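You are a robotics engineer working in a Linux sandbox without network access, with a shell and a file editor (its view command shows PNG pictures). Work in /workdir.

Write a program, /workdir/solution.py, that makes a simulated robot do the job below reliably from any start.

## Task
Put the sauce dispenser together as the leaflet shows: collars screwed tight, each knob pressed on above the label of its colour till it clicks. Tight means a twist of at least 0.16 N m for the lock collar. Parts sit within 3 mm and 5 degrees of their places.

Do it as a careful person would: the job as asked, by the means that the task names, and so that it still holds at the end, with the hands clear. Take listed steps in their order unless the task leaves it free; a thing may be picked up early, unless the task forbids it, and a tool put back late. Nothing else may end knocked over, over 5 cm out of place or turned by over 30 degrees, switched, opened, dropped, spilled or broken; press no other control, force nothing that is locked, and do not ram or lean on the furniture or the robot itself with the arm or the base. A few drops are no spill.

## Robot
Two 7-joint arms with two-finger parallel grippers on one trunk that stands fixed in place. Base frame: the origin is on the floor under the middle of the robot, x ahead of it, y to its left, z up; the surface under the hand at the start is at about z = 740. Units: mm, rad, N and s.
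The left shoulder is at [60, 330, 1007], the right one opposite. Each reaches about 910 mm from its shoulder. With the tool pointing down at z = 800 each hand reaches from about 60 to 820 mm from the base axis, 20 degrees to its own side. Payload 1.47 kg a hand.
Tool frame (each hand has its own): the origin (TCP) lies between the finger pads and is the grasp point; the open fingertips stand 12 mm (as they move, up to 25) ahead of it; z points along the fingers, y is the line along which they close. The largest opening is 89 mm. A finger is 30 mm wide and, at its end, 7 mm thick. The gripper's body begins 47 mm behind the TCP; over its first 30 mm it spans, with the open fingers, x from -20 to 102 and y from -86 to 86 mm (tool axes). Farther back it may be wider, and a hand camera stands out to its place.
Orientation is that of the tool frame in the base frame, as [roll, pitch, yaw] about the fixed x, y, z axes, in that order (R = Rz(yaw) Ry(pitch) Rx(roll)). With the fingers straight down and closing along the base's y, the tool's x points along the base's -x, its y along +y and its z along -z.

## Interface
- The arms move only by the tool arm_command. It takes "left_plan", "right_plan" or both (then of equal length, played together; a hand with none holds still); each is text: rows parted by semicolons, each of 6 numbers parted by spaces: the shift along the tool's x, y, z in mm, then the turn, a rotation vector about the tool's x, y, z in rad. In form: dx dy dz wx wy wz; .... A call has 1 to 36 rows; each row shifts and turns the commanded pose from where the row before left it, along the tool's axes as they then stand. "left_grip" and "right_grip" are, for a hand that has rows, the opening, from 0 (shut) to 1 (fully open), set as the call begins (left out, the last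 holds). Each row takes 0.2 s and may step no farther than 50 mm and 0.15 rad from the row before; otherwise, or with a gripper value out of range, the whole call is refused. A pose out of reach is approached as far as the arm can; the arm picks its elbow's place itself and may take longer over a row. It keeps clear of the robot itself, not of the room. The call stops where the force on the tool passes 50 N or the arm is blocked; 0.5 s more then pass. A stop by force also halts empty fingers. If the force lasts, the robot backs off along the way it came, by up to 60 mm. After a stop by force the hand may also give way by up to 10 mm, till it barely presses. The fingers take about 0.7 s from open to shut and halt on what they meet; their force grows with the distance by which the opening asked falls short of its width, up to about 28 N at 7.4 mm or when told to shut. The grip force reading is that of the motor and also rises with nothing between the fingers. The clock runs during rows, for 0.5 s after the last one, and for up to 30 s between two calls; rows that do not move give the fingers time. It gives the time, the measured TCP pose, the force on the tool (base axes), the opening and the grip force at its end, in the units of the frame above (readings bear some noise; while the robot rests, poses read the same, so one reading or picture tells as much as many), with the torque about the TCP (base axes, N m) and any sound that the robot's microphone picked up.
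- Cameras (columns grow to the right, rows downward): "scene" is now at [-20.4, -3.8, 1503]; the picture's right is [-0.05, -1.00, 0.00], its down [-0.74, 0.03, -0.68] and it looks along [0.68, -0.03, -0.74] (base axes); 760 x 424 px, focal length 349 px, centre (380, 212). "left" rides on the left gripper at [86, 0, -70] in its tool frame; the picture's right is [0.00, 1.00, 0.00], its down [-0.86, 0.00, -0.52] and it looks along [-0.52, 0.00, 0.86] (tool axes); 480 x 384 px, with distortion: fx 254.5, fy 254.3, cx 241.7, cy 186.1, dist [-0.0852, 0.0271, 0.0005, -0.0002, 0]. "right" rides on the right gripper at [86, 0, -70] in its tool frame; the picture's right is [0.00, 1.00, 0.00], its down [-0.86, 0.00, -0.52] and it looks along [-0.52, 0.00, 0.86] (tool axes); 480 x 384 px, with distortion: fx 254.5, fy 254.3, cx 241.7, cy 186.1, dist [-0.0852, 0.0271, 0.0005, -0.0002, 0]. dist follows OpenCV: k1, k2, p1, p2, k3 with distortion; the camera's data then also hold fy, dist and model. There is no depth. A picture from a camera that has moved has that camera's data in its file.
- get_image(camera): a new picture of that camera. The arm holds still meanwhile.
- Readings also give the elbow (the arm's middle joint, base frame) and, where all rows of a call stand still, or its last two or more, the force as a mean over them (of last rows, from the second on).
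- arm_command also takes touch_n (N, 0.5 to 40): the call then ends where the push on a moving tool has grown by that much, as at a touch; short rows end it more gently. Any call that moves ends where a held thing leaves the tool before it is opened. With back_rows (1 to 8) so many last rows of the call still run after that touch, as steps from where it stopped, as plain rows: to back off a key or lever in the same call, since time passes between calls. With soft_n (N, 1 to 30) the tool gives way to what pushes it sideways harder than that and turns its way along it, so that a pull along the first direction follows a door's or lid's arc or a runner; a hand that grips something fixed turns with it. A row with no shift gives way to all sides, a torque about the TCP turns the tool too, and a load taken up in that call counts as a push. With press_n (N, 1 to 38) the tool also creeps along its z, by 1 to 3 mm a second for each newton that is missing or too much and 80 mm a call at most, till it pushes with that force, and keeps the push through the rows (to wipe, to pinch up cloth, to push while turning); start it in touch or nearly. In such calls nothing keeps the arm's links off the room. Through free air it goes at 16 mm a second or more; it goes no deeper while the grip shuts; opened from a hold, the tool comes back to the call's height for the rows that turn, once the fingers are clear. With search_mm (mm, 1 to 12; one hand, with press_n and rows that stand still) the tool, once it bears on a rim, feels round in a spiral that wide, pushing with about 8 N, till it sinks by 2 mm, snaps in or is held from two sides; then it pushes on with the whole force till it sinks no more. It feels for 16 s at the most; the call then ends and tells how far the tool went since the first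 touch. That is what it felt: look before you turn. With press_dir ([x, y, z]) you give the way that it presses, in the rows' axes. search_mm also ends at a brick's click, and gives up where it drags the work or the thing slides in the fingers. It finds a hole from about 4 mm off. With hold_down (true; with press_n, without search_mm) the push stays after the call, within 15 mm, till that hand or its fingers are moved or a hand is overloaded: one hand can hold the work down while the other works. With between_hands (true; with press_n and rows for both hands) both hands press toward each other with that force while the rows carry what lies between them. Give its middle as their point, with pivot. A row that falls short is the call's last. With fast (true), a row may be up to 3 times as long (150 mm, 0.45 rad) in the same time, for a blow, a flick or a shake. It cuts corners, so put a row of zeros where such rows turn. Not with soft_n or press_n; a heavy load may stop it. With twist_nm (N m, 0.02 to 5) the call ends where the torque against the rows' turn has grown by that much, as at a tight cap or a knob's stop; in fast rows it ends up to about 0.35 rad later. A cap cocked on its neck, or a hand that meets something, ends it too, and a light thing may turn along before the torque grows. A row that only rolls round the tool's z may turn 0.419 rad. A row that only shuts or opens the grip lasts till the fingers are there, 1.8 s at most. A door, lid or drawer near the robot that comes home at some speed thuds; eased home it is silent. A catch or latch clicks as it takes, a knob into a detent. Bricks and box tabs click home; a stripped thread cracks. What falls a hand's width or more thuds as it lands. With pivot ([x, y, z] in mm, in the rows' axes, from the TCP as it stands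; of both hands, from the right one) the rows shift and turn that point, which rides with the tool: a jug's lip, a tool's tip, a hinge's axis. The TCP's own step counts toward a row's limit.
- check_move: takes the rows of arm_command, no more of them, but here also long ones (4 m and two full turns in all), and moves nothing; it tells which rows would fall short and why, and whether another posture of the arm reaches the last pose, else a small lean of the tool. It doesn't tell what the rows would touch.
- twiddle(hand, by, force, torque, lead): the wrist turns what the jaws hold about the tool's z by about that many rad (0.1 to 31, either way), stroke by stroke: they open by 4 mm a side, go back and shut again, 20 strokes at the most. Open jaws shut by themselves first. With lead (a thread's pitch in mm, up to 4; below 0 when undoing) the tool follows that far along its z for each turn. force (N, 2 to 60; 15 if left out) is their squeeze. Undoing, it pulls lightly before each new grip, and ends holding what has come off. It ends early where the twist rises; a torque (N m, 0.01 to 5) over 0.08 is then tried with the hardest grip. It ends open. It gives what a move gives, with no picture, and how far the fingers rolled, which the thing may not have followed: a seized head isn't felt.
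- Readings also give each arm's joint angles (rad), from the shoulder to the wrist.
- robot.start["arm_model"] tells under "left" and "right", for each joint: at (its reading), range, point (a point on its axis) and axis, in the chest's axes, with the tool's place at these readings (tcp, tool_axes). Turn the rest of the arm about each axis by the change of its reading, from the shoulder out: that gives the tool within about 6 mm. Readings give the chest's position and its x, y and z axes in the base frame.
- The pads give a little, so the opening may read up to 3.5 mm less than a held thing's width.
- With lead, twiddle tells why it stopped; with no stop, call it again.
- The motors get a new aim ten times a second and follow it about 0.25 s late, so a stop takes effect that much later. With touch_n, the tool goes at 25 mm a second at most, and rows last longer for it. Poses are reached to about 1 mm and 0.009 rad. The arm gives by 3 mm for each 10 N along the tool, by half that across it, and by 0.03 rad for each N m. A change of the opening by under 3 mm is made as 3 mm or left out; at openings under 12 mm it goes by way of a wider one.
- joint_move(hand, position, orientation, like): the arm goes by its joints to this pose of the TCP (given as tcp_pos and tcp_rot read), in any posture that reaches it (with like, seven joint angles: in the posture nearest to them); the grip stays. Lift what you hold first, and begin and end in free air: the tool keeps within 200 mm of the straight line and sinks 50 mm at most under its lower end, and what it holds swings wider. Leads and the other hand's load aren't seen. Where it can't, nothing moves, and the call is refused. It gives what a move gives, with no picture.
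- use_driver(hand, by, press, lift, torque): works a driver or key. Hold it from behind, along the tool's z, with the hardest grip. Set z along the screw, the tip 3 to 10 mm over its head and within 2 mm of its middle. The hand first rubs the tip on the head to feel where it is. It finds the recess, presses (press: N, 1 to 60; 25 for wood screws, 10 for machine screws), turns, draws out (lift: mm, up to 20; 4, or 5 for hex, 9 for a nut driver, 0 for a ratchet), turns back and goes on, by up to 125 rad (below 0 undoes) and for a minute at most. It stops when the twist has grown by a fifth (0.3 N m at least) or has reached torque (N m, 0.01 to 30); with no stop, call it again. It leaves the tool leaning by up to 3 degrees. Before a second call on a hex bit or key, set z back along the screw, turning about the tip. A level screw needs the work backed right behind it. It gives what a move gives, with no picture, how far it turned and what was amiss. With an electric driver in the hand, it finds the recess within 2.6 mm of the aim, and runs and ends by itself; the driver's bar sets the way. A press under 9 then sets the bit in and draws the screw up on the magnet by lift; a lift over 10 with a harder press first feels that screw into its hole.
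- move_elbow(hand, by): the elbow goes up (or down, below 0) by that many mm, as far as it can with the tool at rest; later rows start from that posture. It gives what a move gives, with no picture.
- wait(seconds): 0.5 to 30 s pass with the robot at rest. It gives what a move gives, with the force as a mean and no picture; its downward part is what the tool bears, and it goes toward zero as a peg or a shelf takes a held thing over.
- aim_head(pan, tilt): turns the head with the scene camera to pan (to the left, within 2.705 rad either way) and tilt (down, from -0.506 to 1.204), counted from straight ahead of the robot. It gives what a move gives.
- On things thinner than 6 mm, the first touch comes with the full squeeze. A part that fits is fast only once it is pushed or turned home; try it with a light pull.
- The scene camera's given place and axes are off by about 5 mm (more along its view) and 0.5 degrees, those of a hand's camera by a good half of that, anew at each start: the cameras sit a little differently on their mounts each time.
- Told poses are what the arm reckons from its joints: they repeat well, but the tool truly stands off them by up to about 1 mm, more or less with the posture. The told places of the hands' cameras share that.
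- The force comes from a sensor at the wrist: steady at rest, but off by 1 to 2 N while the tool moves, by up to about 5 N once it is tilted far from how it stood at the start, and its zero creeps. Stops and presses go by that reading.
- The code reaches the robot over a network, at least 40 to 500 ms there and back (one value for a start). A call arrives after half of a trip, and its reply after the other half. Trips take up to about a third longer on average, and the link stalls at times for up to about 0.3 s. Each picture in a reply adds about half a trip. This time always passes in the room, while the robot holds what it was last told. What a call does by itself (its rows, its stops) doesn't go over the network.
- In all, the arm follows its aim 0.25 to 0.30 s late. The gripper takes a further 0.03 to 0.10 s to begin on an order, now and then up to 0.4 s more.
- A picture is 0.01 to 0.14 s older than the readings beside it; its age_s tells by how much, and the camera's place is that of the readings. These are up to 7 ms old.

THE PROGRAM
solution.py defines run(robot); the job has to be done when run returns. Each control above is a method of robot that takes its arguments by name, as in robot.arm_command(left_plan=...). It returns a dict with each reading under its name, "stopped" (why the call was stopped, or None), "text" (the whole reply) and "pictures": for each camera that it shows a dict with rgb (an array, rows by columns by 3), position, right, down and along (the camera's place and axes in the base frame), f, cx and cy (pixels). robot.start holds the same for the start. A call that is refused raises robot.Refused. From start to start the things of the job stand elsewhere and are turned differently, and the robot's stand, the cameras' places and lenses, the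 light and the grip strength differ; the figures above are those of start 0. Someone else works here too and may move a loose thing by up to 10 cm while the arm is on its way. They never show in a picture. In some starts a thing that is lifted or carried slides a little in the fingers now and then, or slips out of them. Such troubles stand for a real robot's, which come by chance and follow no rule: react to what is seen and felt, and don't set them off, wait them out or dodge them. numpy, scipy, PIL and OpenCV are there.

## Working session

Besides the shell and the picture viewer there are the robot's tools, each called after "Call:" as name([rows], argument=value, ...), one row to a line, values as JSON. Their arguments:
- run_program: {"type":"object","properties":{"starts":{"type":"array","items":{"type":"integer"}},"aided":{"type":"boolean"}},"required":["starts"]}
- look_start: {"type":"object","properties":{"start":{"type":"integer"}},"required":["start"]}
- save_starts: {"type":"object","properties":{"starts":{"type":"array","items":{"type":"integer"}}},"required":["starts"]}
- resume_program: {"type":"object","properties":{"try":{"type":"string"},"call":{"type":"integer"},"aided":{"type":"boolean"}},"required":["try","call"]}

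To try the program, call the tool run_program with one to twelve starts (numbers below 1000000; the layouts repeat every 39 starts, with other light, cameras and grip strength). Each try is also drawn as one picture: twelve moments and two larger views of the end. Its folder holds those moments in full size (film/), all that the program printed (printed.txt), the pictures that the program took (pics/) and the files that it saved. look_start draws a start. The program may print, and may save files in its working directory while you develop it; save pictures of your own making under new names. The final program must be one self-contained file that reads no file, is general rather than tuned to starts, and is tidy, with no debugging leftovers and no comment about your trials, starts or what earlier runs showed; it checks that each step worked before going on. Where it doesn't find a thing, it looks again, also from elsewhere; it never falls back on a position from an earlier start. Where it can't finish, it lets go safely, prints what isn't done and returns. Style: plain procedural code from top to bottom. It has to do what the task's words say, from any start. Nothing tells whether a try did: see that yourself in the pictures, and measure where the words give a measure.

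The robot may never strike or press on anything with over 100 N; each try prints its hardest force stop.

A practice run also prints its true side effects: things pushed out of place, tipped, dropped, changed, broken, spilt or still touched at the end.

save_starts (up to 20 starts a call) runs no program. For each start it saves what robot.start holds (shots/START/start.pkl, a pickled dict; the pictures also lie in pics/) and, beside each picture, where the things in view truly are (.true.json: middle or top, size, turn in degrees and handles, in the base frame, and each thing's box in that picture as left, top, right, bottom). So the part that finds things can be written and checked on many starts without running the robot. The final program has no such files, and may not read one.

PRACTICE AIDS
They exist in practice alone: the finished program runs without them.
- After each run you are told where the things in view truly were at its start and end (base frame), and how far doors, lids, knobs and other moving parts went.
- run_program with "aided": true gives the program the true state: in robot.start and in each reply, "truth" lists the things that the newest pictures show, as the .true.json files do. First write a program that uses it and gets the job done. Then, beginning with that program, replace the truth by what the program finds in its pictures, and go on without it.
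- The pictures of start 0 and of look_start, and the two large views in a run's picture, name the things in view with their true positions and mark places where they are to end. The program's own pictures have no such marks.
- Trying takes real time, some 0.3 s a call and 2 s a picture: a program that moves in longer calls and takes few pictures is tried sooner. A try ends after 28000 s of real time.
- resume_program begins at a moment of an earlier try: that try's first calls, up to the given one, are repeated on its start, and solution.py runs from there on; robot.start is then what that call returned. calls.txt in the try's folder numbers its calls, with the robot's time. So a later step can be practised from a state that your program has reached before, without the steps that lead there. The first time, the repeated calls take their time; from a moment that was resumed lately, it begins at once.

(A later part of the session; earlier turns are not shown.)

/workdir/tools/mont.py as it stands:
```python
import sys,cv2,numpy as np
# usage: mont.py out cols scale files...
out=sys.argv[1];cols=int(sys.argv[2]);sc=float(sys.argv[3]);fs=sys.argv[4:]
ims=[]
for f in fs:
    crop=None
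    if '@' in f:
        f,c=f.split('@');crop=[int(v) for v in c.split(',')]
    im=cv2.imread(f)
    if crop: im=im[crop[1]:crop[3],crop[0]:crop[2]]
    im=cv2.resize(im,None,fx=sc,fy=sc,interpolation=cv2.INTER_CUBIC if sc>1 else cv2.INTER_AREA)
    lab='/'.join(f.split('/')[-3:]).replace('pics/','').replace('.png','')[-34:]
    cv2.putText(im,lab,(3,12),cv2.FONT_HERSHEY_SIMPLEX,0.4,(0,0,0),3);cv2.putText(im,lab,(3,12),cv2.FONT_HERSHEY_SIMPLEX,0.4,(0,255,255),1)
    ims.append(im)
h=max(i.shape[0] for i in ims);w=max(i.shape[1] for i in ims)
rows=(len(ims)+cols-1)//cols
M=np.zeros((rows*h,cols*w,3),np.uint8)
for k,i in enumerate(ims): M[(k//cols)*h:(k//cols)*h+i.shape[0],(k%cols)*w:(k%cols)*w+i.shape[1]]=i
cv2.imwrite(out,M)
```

```bash
cd /workdir; cat > tools/sv.py <<'E'
import sys,pickle,cv2,numpy as np,glob
def load(s):
    f=glob.glob(f'/workdir/runs/01[23]_start{s}/survey.pkl')[0]
    return pickle.load(open(f,'rb'))
if __name__=='__main__':
    D=load(sys.argv[1]);ims=[d['pic']['rgb'][:,:,::-1] for d in D[2:14]]
    ims=ims[0::2]+ims[1::2]
    cv2.imwrite('/tmp/sv.png',np.vstack([np.hstack(ims[i:i+3]) for i in range(0,12,3)]))
E
python3 tools/sv.py 1
```

```text
(no output)
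```

View /tmp/sv.png

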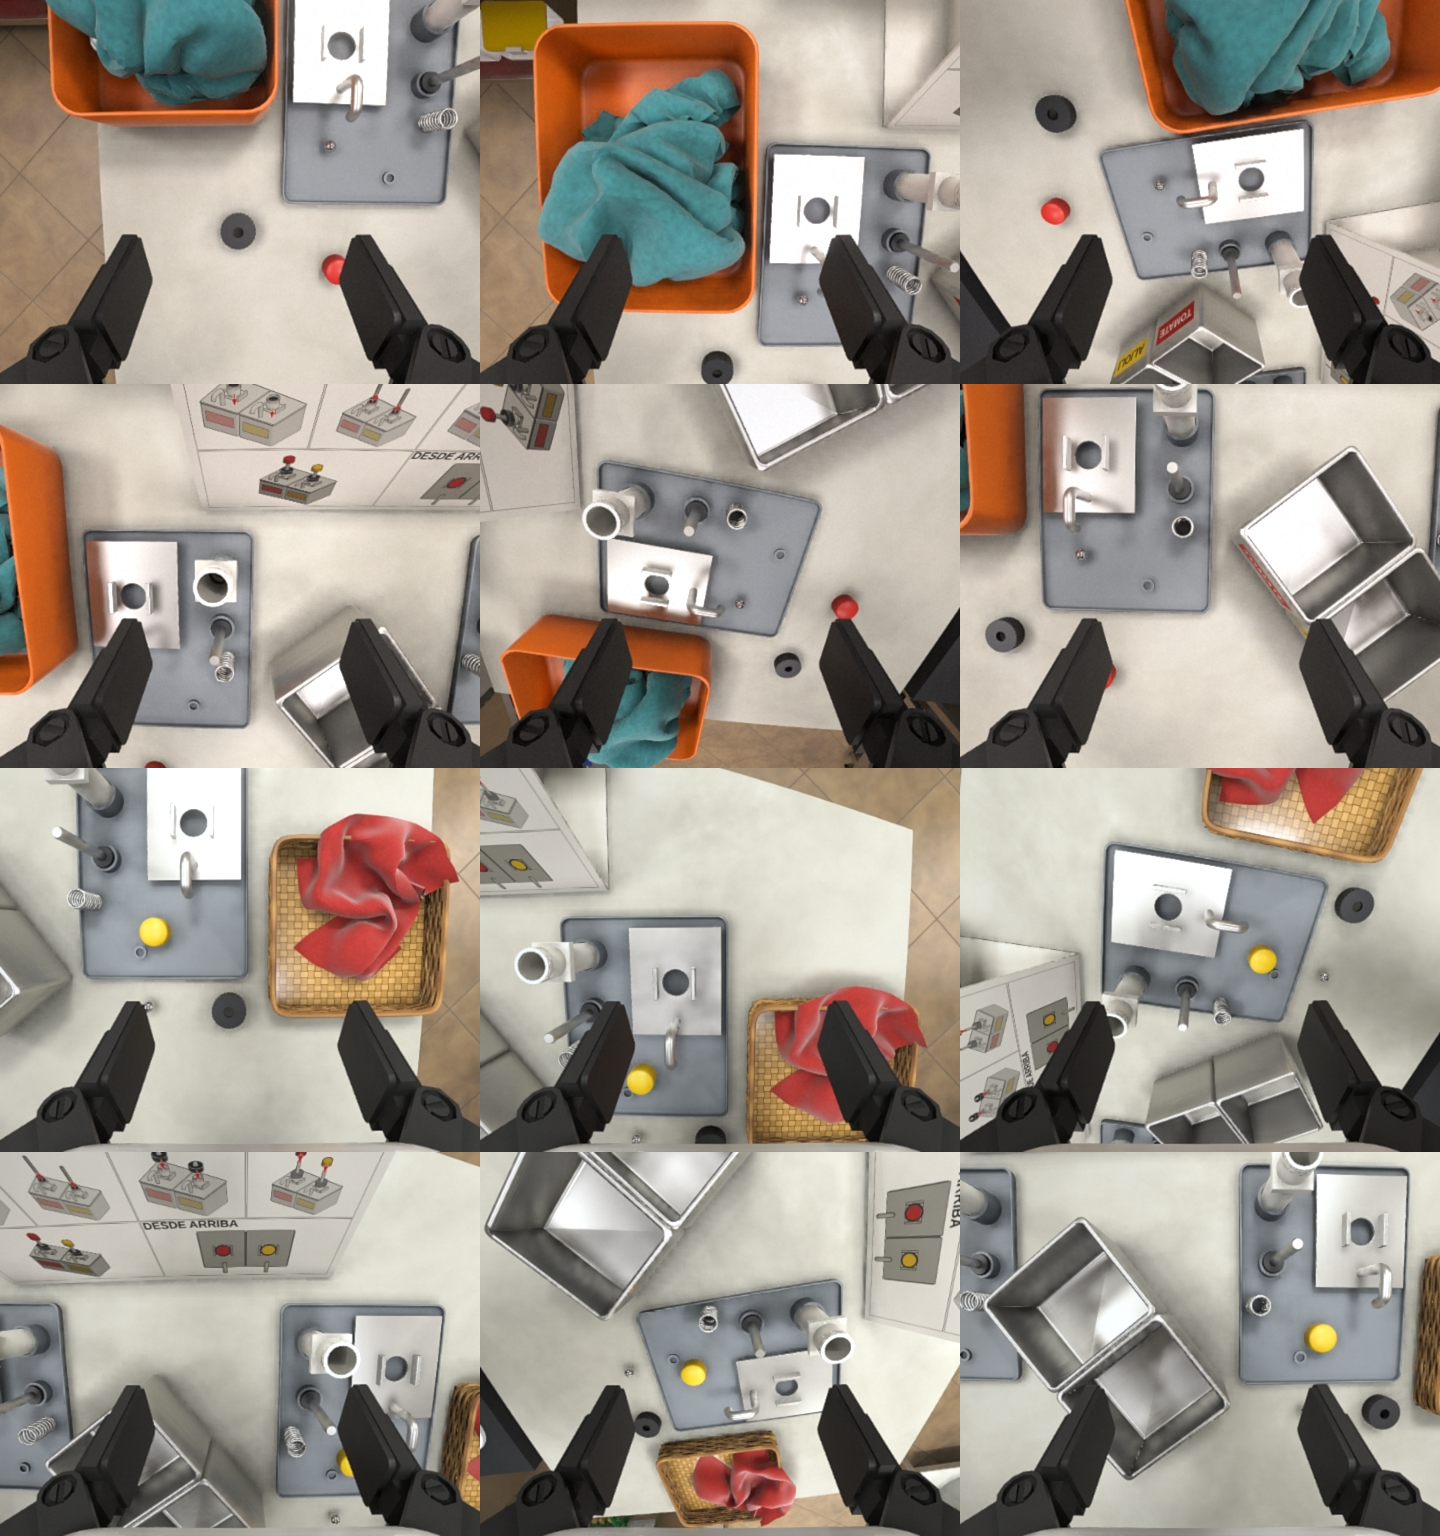

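```bash
cd /workdir; cat > /tmp/f.py <<'E'
import sys;sys.path.insert(0,'/workdir/tools')
import sv,cv2,numpy as np
D=sv.load(1)
out=[]
for h,k in (('left',14),('right',15)):
    st=np.array([d['pic']['rgb'] for d in D[2:14] if d['hand']==h]).astype(float)
    m=np.median(st,0)
    g=lambda m:(255*(m/255)**0.5).astype(np.uint8)[:,:,::-1]
    a=cv2.resize(g(m)[220:384,300:480],None,fx=4,fy=4,interpolation=cv2.INTER_CUBIC)
    b=cv2.resize(g(D[k]['pic']['rgb'].astype(float))[190:354,220:400],None,fx=4,fy=4,interpolation=cv2.INTER_CUBIC)
    print(D[k]['width'],D[2]['width'])
    out.append(np.hstack([a,b]))
cv2.imwrite('/tmp/f.png',np.vstack(out))
E
python3 /tmp/f.py
```

```text
40.4 88.8
17.6 88.8
```

View /tmp/f.png

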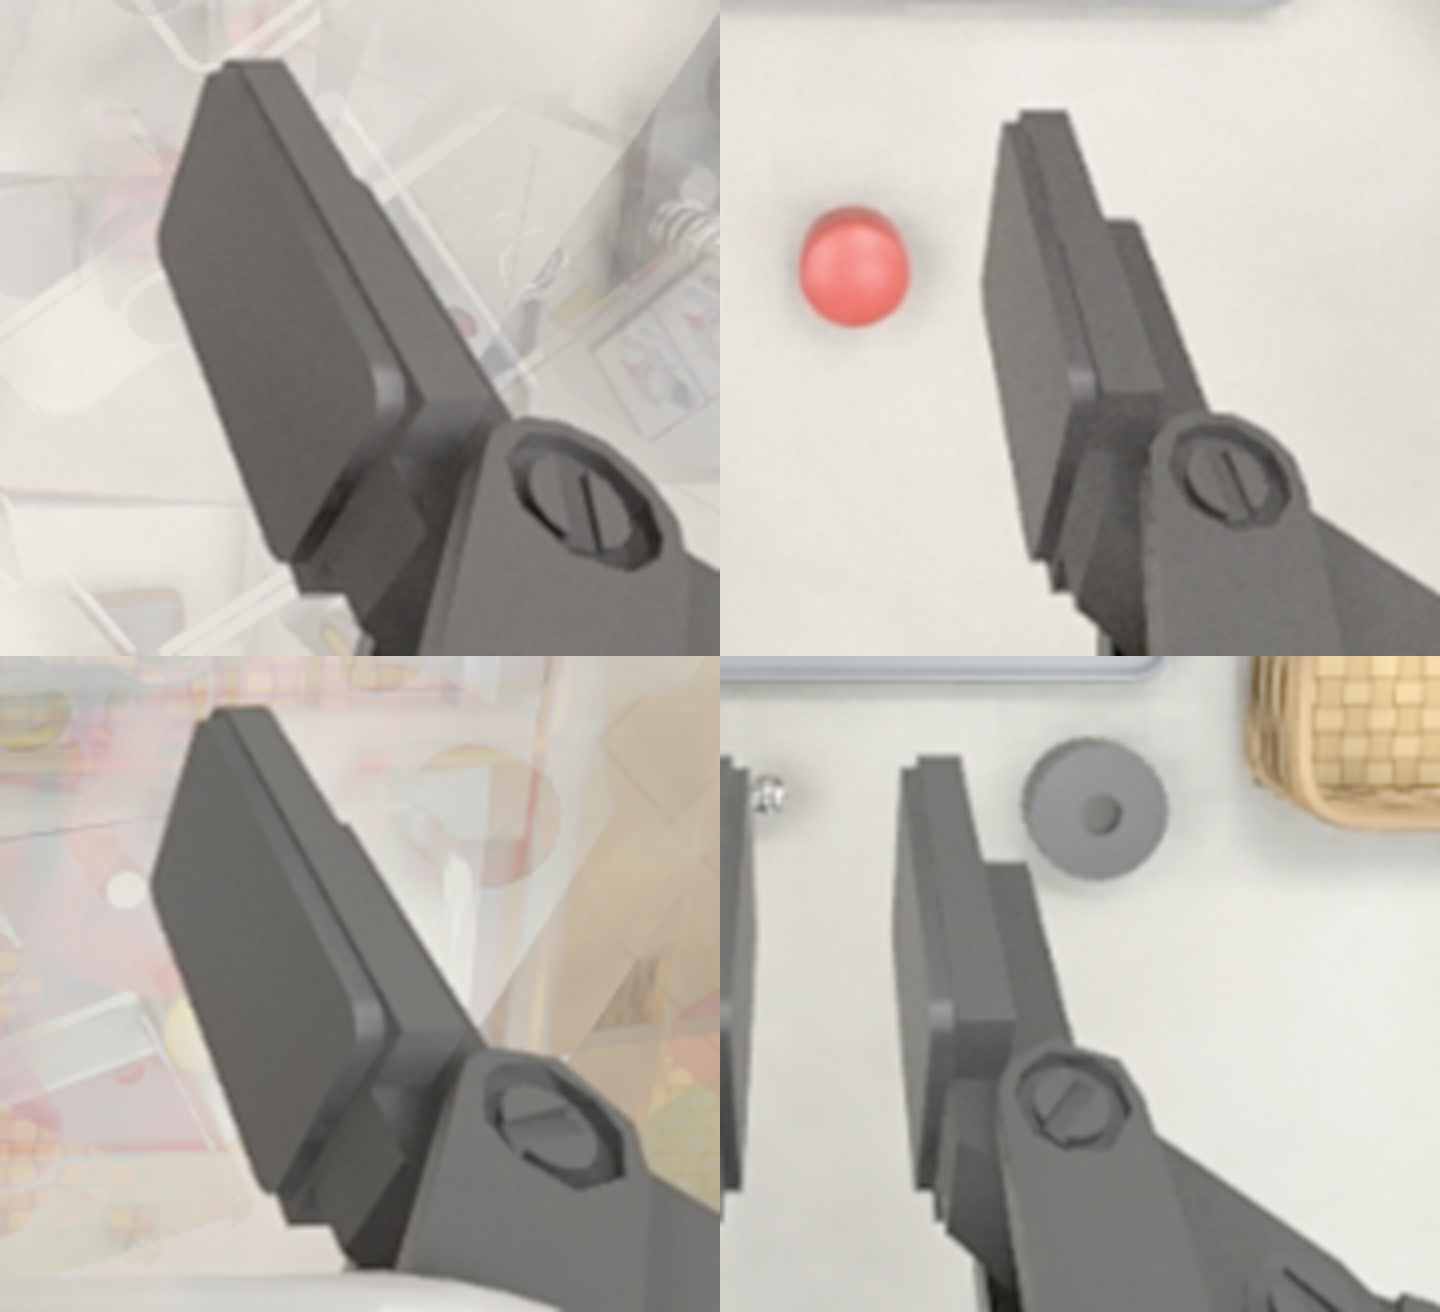

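```bash
cd /workdir; cat > /tmp/f.py <<'E'
import sys;sys.path.insert(0,'/workdir/tools')
import sv,cv2,numpy as np
from scipy.spatial.transform import Rotation as Rot
np.set_printoptions(precision=2,suppress=True,linewidth=150)
def cam(p):
    T=np.eye(4);T[:3,:3]=np.array([p['right'],p['down'],p['along']]).T;T[:3,3]=p['position'];return T
a=np.radians(31.14)
N=np.eye(4);N[:3,:3]=np.array([[0,1,0],[-np.cos(a),0,-np.sin(a)],[-np.sin(a),0,np.cos(a)]]).T;N[:3,3]=[86,0,-70]
for s in (1,4):
  D=sv.load(s)
  for h in ('left','right'):
    print(s,h)
    for d in D:
        if d['hand']!=h: continue
        C=cam(d['pic']);T2=C@np.linalg.inv(N)
        print('  dpos base',T2[:3,3]-d['tool'][:3,3],'drot base mrad',1000*Rot.from_matrix(T2[:3,:3]@d['tool'][:3,:3].T).as_rotvec(), 'tool',1000*Rot.from_matrix(d['tool'][:3,:3].T@T2[:3,:3]).as_rotvec())
E
python3 /tmp/f.py
```

```text
1 left
  dpos base [ 0.96  1.28 -0.52] drot base mrad [-0.57  0.08 -1.19] tool [0.57 0.08 1.19]
  dpos base [ 1.82  0.71 -0.36] drot base mrad [-0.94 -0.15 -1.59] tool [-1.54  0.16  1.03]
  dpos base [ 1.8   0.9  -0.57] drot base mrad [-0.49  1.12 -1.64] tool [-1.16 -1.12  1.25]
  dpos base [ 1.41  1.38 -0.46] drot base mrad [-0.62  1.31 -0.87] tool [ 1.04 -0.83  1.04]
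  dpos base [ 1.72  1.23 -0.65] drot base mrad [-1.17  0.3  -1.  ] tool [-1.47 -0.3   0.47]
  dpos base [ 1.32  0.55 -1.3 ] drot base mrad [-1.19 -0.79 -1.  ] tool [0.48 1.3  1.06]
  dpos base [ 1.54  1.07 -0.59] drot base mrad [-0.36  0.74 -0.92] tool [-0.72 -0.75  0.67]
  dpos base [ 1.71  1.11 -0.43] drot base mrad [0.41 0.03 0.29] tool [ 0.5  -0.03 -0.08]
1 right
  dpos base [0.83 0.44 0.4 ] drot base mrad [-1.01  1.11 -0.84] tool [1.01 1.1  0.84]
  dpos base [1.39 0.69 0.58] drot base mrad [-0.68  0.23 -1.25] tool [-1.16 -0.23  0.83]
  dpos base [1.09 0.51 0.66] drot base mrad [0.05 1.16 0.04] tool [ 0.07 -1.16 -0.01]
  dpos base [1.17 0.13 0.75] drot base mrad [ 0.35 -0.76 -0.39] tool [ 0.74 -0.21  0.51]
  dpos base [1.28 0.47 0.67] drot base mrad [ 0.23 -0.31 -0.79] tool [-0.1   0.32  0.82]
  dpos base [0.58 0.41 0.74] drot base mrad [ 0.48 -0.52 -1.41] tool [-0.58  0.56  1.36]
  dpos base [1.36 0.41 0.43] drot base mrad [-0.33  1.45  0.05] tool [-0.28 -1.45 -0.19]
  dpos base [1.08 0.51 0.74] drot base mrad [-0.42 -0.66 -0.28] tool [-0.5   0.66  0.07]
4 left
  dpos base [-0.26 -1.96 -0.55] drot base mrad [ 0.82 -0.56 -1.28] tool [-0.82 -0.56  1.28]
  dpos base [ 0.49 -1.49 -0.42] drot base mrad [-0.33 -1.76 -1.68] tool [-1.04  1.75  1.37]
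  dpos base [-0.18 -1.88  0.39] drot base mrad [-1.23 -0.15 -1.41] tool [-1.72  0.15  0.74]
  dpos base [-0.27 -1.36 -0.43] drot base mrad [ 0.7  -0.33 -0.32] tool [-0.25  0.75  0.28]
  dpos base [-0.18 -1.68 -0.86] drot base mrad [-1.59  0.28  1.59] tool [-0.84 -0.29 -2.08]
  dpos base [-0.2  -2.09 -0.17] drot base mrad [ 0.65 -0.83  1.66] tool [ 1.09 -0.5  -1.56]
  dpos base [ 0.22 -1.57 -0.25] drot base mrad [ 0.32 -0.16 -1.53] tool [-0.37  0.17  1.51]
  dpos base [ 0.29 -1.72 -0.43] drot base mrad [-0.61 -0.85 -0.27] tool [-0.66  0.85 -0.02]
4 right
  dpos base [-0.55 -1.48  0.57] drot base mrad [ 1.49 -0.03 -0.96] tool [-1.49 -0.03  0.96]
  dpos base [ 0.31 -1.25  0.75] drot base mrad [ 0.05 -2.06 -0.99] tool [-0.39  2.06  0.91]
  dpos base [ 0.02 -0.79  0.72] drot base mrad [ 0.18 -1.07 -0.88] tool [-0.22  1.07  0.87]
  dpos base [-0.33 -1.04  0.11] drot base mrad [-0.46  0.7   0.48] tool [-0.69  0.33 -0.59]
  dpos base [-0.1  -0.93  0.47] drot base mrad [ 3.07 -1.5  -3.01] tool [1.66 1.48 3.97]
  dpos base [ 0.64 -1.02 -0.05] drot base mrad [-0.29 -0.58 -2.44] tool [-0.88 -0.2   2.36]
  dpos base [ 0.34 -1.18  0.36] drot base mrad [-0.72 -0.26  0.74] tool [-0.32  0.27 -0.98]
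  dpos base [ 0.07 -1.24  0.48] drot base mrad [ 1.47 -1.6  -0.7 ] tool [1.02 1.6  1.27]
```

```bash
mkdir -p /workdir/src && cd /workdir && cat > src/a_head.py <<'E'
"""Assemble the two-well sauce dispenser as its leaflet shows.

Each arm builds the pump whose knob lies on its side. Parts are found and measured by matching the outlines of
simple solid models to the hand cameras' pictures. Units are mm, rad and N; poses are 4 x 4 matrices.
"""
import cv2
import numpy as np
from scipy.spatial.transform import Rotation

SIDE = {"left": 1, "right": -1}
TABLE = 740.0
TRAY_FLOOR = 744.0
RIM = 828.0
E
cat > src/b_geom.py <<'E'


# ---------------------------------------------------------------- geometry

def frame(position, yaw=0.0):
    pose = np.eye(4)
    pose[:3, :3] = Rotation.from_euler("z", yaw).as_matrix()
    pose[:3, 3] = position
    return pose


def motion(step):
    """The pose of a shift (first three numbers) and a rotation vector (last three)."""
    pose = np.eye(4)
    pose[:3, :3] = Rotation.from_rotvec(step[3:]).as_matrix()
    pose[:3, 3] = step[:3]
    return pose


def step_between(a, b):
    change = np.linalg.inv(a) @ b
    return np.r_[change[:3, 3], Rotation.from_matrix(change[:3, :3]).as_rotvec()]


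def place(pose, points):
    return np.asarray(points, float) @ pose[:3, :3].T + pose[:3, 3]


def yaw_of(pose):
    return np.arctan2(pose[1, 0], pose[0, 0])


def wrap(angle, period=2 * np.pi):
    return (angle + period / 2) % period - period / 2


def ring(radius, z, spacing=2.5):
    """Points and tangents of a level circle about the z axis."""
    a = np.linspace(0, 2 * np.pi, max(12, int(2 * np.pi * radius / spacing)), endpoint=False)
    return np.c_[radius * np.cos(a), radius * np.sin(a), z + 0 * a, -np.sin(a), np.cos(a), 0 * a]


def segment(a, b, spacing=2.5):
    """Points and tangents of a straight edge."""
    a, b = np.array(a, float), np.array(b, float)
    length = np.linalg.norm(b - a)
    count = max(2, int(length / spacing))
    points = a + (b - a) * ((np.arange(count) + 0.5) / count)[:, None]
    return np.c_[points, np.tile((b - a) / length, (count, 1))]


def rectangle(x0, x1, y0, y1, z, corner=1.0, spacing=2.5):
    """The edges of a level rectangle, less its corners."""
    sides = [segment((x0 + corner, y, z), (x1 - corner, y, z), spacing) for y in (y0, y1)]
    ends = [segment((x, y0 + corner, z), (x, y1 - corner, z), spacing) for x in (x0, x1)]
    return np.vstack(sides + ends)


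def corners(x0, x1, y0, y1, z0, z1):
    return np.array([(x, y, z) for x in (x0, x1) for y in (y0, y1) for z in (z0, z1)], float)
E
cat > tools/dev.py <<'E'
"""loads the src modules into one namespace, as the final file would"""
import glob,pickle,numpy as np
def build(skip=()):
    return ''.join(open(f).read() for f in sorted(glob.glob('/workdir/src/*.py')) if not any(s in f for s in skip))
exec(compile(build(),'solution','exec'))
np.set_printoptions(precision=2,suppress=True,linewidth=170)
SURVEYS=[0,6,23,19,1,4,10,15,18,21,24,25,29,33,37,38]
def survey_data(s):
    return pickle.load(open(glob.glob(f'/workdir/runs/01[23]_start{s}/survey.pkl')[0],'rb'))
def truth_of(D):
    th={}
    for d in D:
        for t in d['truth'] or []: th[(t['name'],tuple(t['centre']))]=t
    return list(th.values())
KIND={'sauce dispenser':'body','spout lid':'lid','pump barrel':'barrel','valve ball':'ball','pump spring':'spring','pump plunger':'plunger','lock collar':'collar','red pump knob':'red','yellow pump knob':'yellow','first pump tray':'tray','second pump tray':'tray'}
def true_pose(t):
    k=KIND.get(t['name']);yaw=np.radians(t.get('yaw',0));c=np.array(t['centre'],float);c[2]=t['foot_top_z'][0]
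    if k=='lid': c[:2]+=14*np.array([-np.sin(yaw),np.cos(yaw)])
    return k,frame(c,yaw)
E
python3 - <<'E'
import sys;sys.path.insert(0,'/workdir/tools')
from dev import *
D=survey_data(1)
for t in truth_of(D): print(t)
E
```

```text
{'name': 'sauce dispenser', 'centre': [532.0, -30.0, 784.0], 'size': [240.0, 140.0, 88.0], 'yaw': -142.0, 'tilt': 0, 'foot_top_z': [740.0, 828.0]}
{'name': 'spout lid', 'centre': [667.0, 270.0, 777.0], 'size': [116.0, 168.0, 65.0], 'yaw': -91.0, 'tilt': 0, 'foot_top_z': [744.0, 809.0]}
{'name': 'pump barrel', 'centre': [714.0, 156.0, 799.0], 'size': [40.0, 40.0, 110.0], 'yaw': -91.0, 'tilt': 0, 'foot_top_z': [744.0, 854.0]}
{'name': 'valve ball', 'centre': [559.0, 282.0, 752.0], 'size': [16.0, 16.0, 16.0], 'yaw': -112.0, 'tilt': 0, 'foot_top_z': [744.0, 760.0]}
{'name': 'pump spring', 'centre': [591.0, 153.0, 764.0], 'size': [25.0, 24.0, 40.0], 'yaw': 138.0, 'tilt': 0, 'foot_top_z': [744.0, 784.0]}
{'name': 'pump plunger', 'centre': [639.0, 158.0, 791.0], 'size': [25.0, 25.0, 95.0], 'yaw': -91.0, 'tilt': 0, 'foot_top_z': [744.0, 839.0]}
{'name': 'spout lid', 'centre': [661.0, -328.0, 777.0], 'size': [116.0, 168.0, 65.0], 'yaw': -90.0, 'tilt': 0, 'foot_top_z': [744.0, 809.0]}
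{'name': 'pump barrel', 'centre': [710.0, -215.0, 799.0], 'size': [40.0, 40.0, 110.0], 'yaw': -90.0, 'tilt': 0, 'foot_top_z': [744.0, 854.0]}
{'name': 'valve ball', 'centre': [443.0, -264.0, 748.0], 'size': [16.0, 16.0, 16.0], 'yaw': -43.0, 'tilt': 0, 'foot_top_z': [740.0, 756.0]}
{'name': 'pump spring', 'centre': [581.0, -194.0, 764.0], 'size': [25.0, 24.0, 40.0], 'yaw': -68.0, 'tilt': 0, 'foot_top_z': [744.0, 784.0]}
{'name': 'pump plunger', 'centre': [635.0, -215.0, 791.0], 'size': [25.0, 25.0, 95.0], 'yaw': -90.0, 'tilt': 0, 'foot_top_z': [744.0, 839.0]}
{'name': 'lock collar', 'centre': [452.0, 396.0, 748.0], 'size': [44.0, 42.0, 17.0], 'yaw': -123.0, 'tilt': 0, 'foot_top_z': [740.0, 757.0]}
{'name': 'red pump knob', 'centre': [398.0, 266.0, 751.0], 'size': [36.0, 36.0, 23.0], 'yaw': 177.0, 'tilt': 0, 'foot_top_z': [740.0, 763.0]}
{'name': 'lock collar', 'centre': [439.0, -370.0, 748.0], 'size': [44.0, 42.0, 17.0], 'yaw': 92.0, 'tilt': 0, 'foot_top_z': [740.0, 757.0]}
{'name': 'yellow pump knob', 'centre': [541.0, -278.0, 755.0], 'size': [36.0, 36.0, 23.0], 'yaw': 176.0, 'tilt': 0, 'foot_top_z': [744.0, 767.0]}
{'name': 'second pump tray', 'centre': [620.0, -285.0, 753.0], 'size': [220.0, 280.0, 26.0], 'yaw': -90.0, 'tilt': 0, 'foot_top_z': [740.0, 766.0]}
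{'name': 'cane basket', 'centre': [545.0, -528.0, 760.0], 'size': [214.0, 214.0, 40.0], 'yaw': -90.0, 'tilt': 0, 'foot_top_z': [740.0, 780.0]}
{'name': 'teal t-shirt', 'centre': [708.0, 459.0, 788.0], 'corners': [[855.0, 394.0, 751.0], [809.0, 543.0, 746.0], [632.0, 522.0, 805.0], [637.0, 368.0, 747.0]], 'top_z': 888.0, 'own_corners': [[716.0, 365.0, 748.0], [689.0, 469.0, 746.0], [837.0, 378.0, 756.0], [648.0, 390.0, 745.0]], 'lies_open': 0.12, 'neck': [740.0, 569.0, 749.0]}
{'name': 'leaflet', 'centre': [887.0, -29.0, 873.0], 'size': [420.0, 193.0, 265.0], 'yaw': -89.0, 'tilt': 0, 'foot_top_z': [740.0, 1005.0]}
{'name': 'first pump tray', 'centre': [625.0, 228.0, 753.0], 'size': [220.0, 280.0, 26.0], 'yaw': -91.0, 'tilt': 0, 'foot_top_z': [740.0, 766.0]}
```

```bash
cd /workdir; ls runs/005_start2/*.png runs/005_start2/pics runs/006_start2/pics runs/007_start2/pics runs/008_start2/pics runs/009_start2/pics runs/010_start2/pics 2>/dev/null | grep -v json | tr '\n' ' '
```

```text
runs/005_start2/film.png  runs/005_start2/pics: 000_left.png 000_right.png 000_scene.png 004_left.png 007_left.png 008_right.png 011_left.png 014_left.png 015_right.png 019_left.png 020_right.png 023_left.png 024_right.png 027_scene.png 031_right.png 036_right.png 041_right.png 045_right.png 050_right.png 055_right.png 060_right.png 064_right.png 069_right.png 073_right.png 078_right.png 083_right.png  runs/006_start2/pics: 000_left.png 000_right.png 000_scene.png 011_right.png 015_right.png 023_right.png 025_right.png 029_right.png 037_right.png 041_right.png 049_right.png 052_right.png  runs/007_start2/pics: 053_right.png 057_right.png 067_right.png 077_right.png 083_right.png 091_right.png 100_right.png 108_right.png 116_right.png 125_right.png 127_right.png 131_right.png 139_right.png 148_right.png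  runs/008_start2/pics: 085_right.png 102_right.png 110_right.png 126_right.png 129_right.png 132_right.png 148_right.png  runs/009_start2/pics: 150_right.png 155_right.png 158_right.png 173_right.png 175_right.png 183_right.png  runs/010_start2/pics: 156_right.png 161_right.png 167_right.png 173_right.png 177_right.png 182_right.png 184_right.png 
```

```bash
cd /workdir; python3 tools/mont.py /tmp/m.png 4 0.9 runs/006_start2/pics/{011,015,023,029,037,041,049,052}_right.png runs/007_start2/pics/{057,067,083,091,108,116,127,139}_right.png runs/009_start2/pics/{150,158,175,183}_right.png
```

```text
(no output)
```

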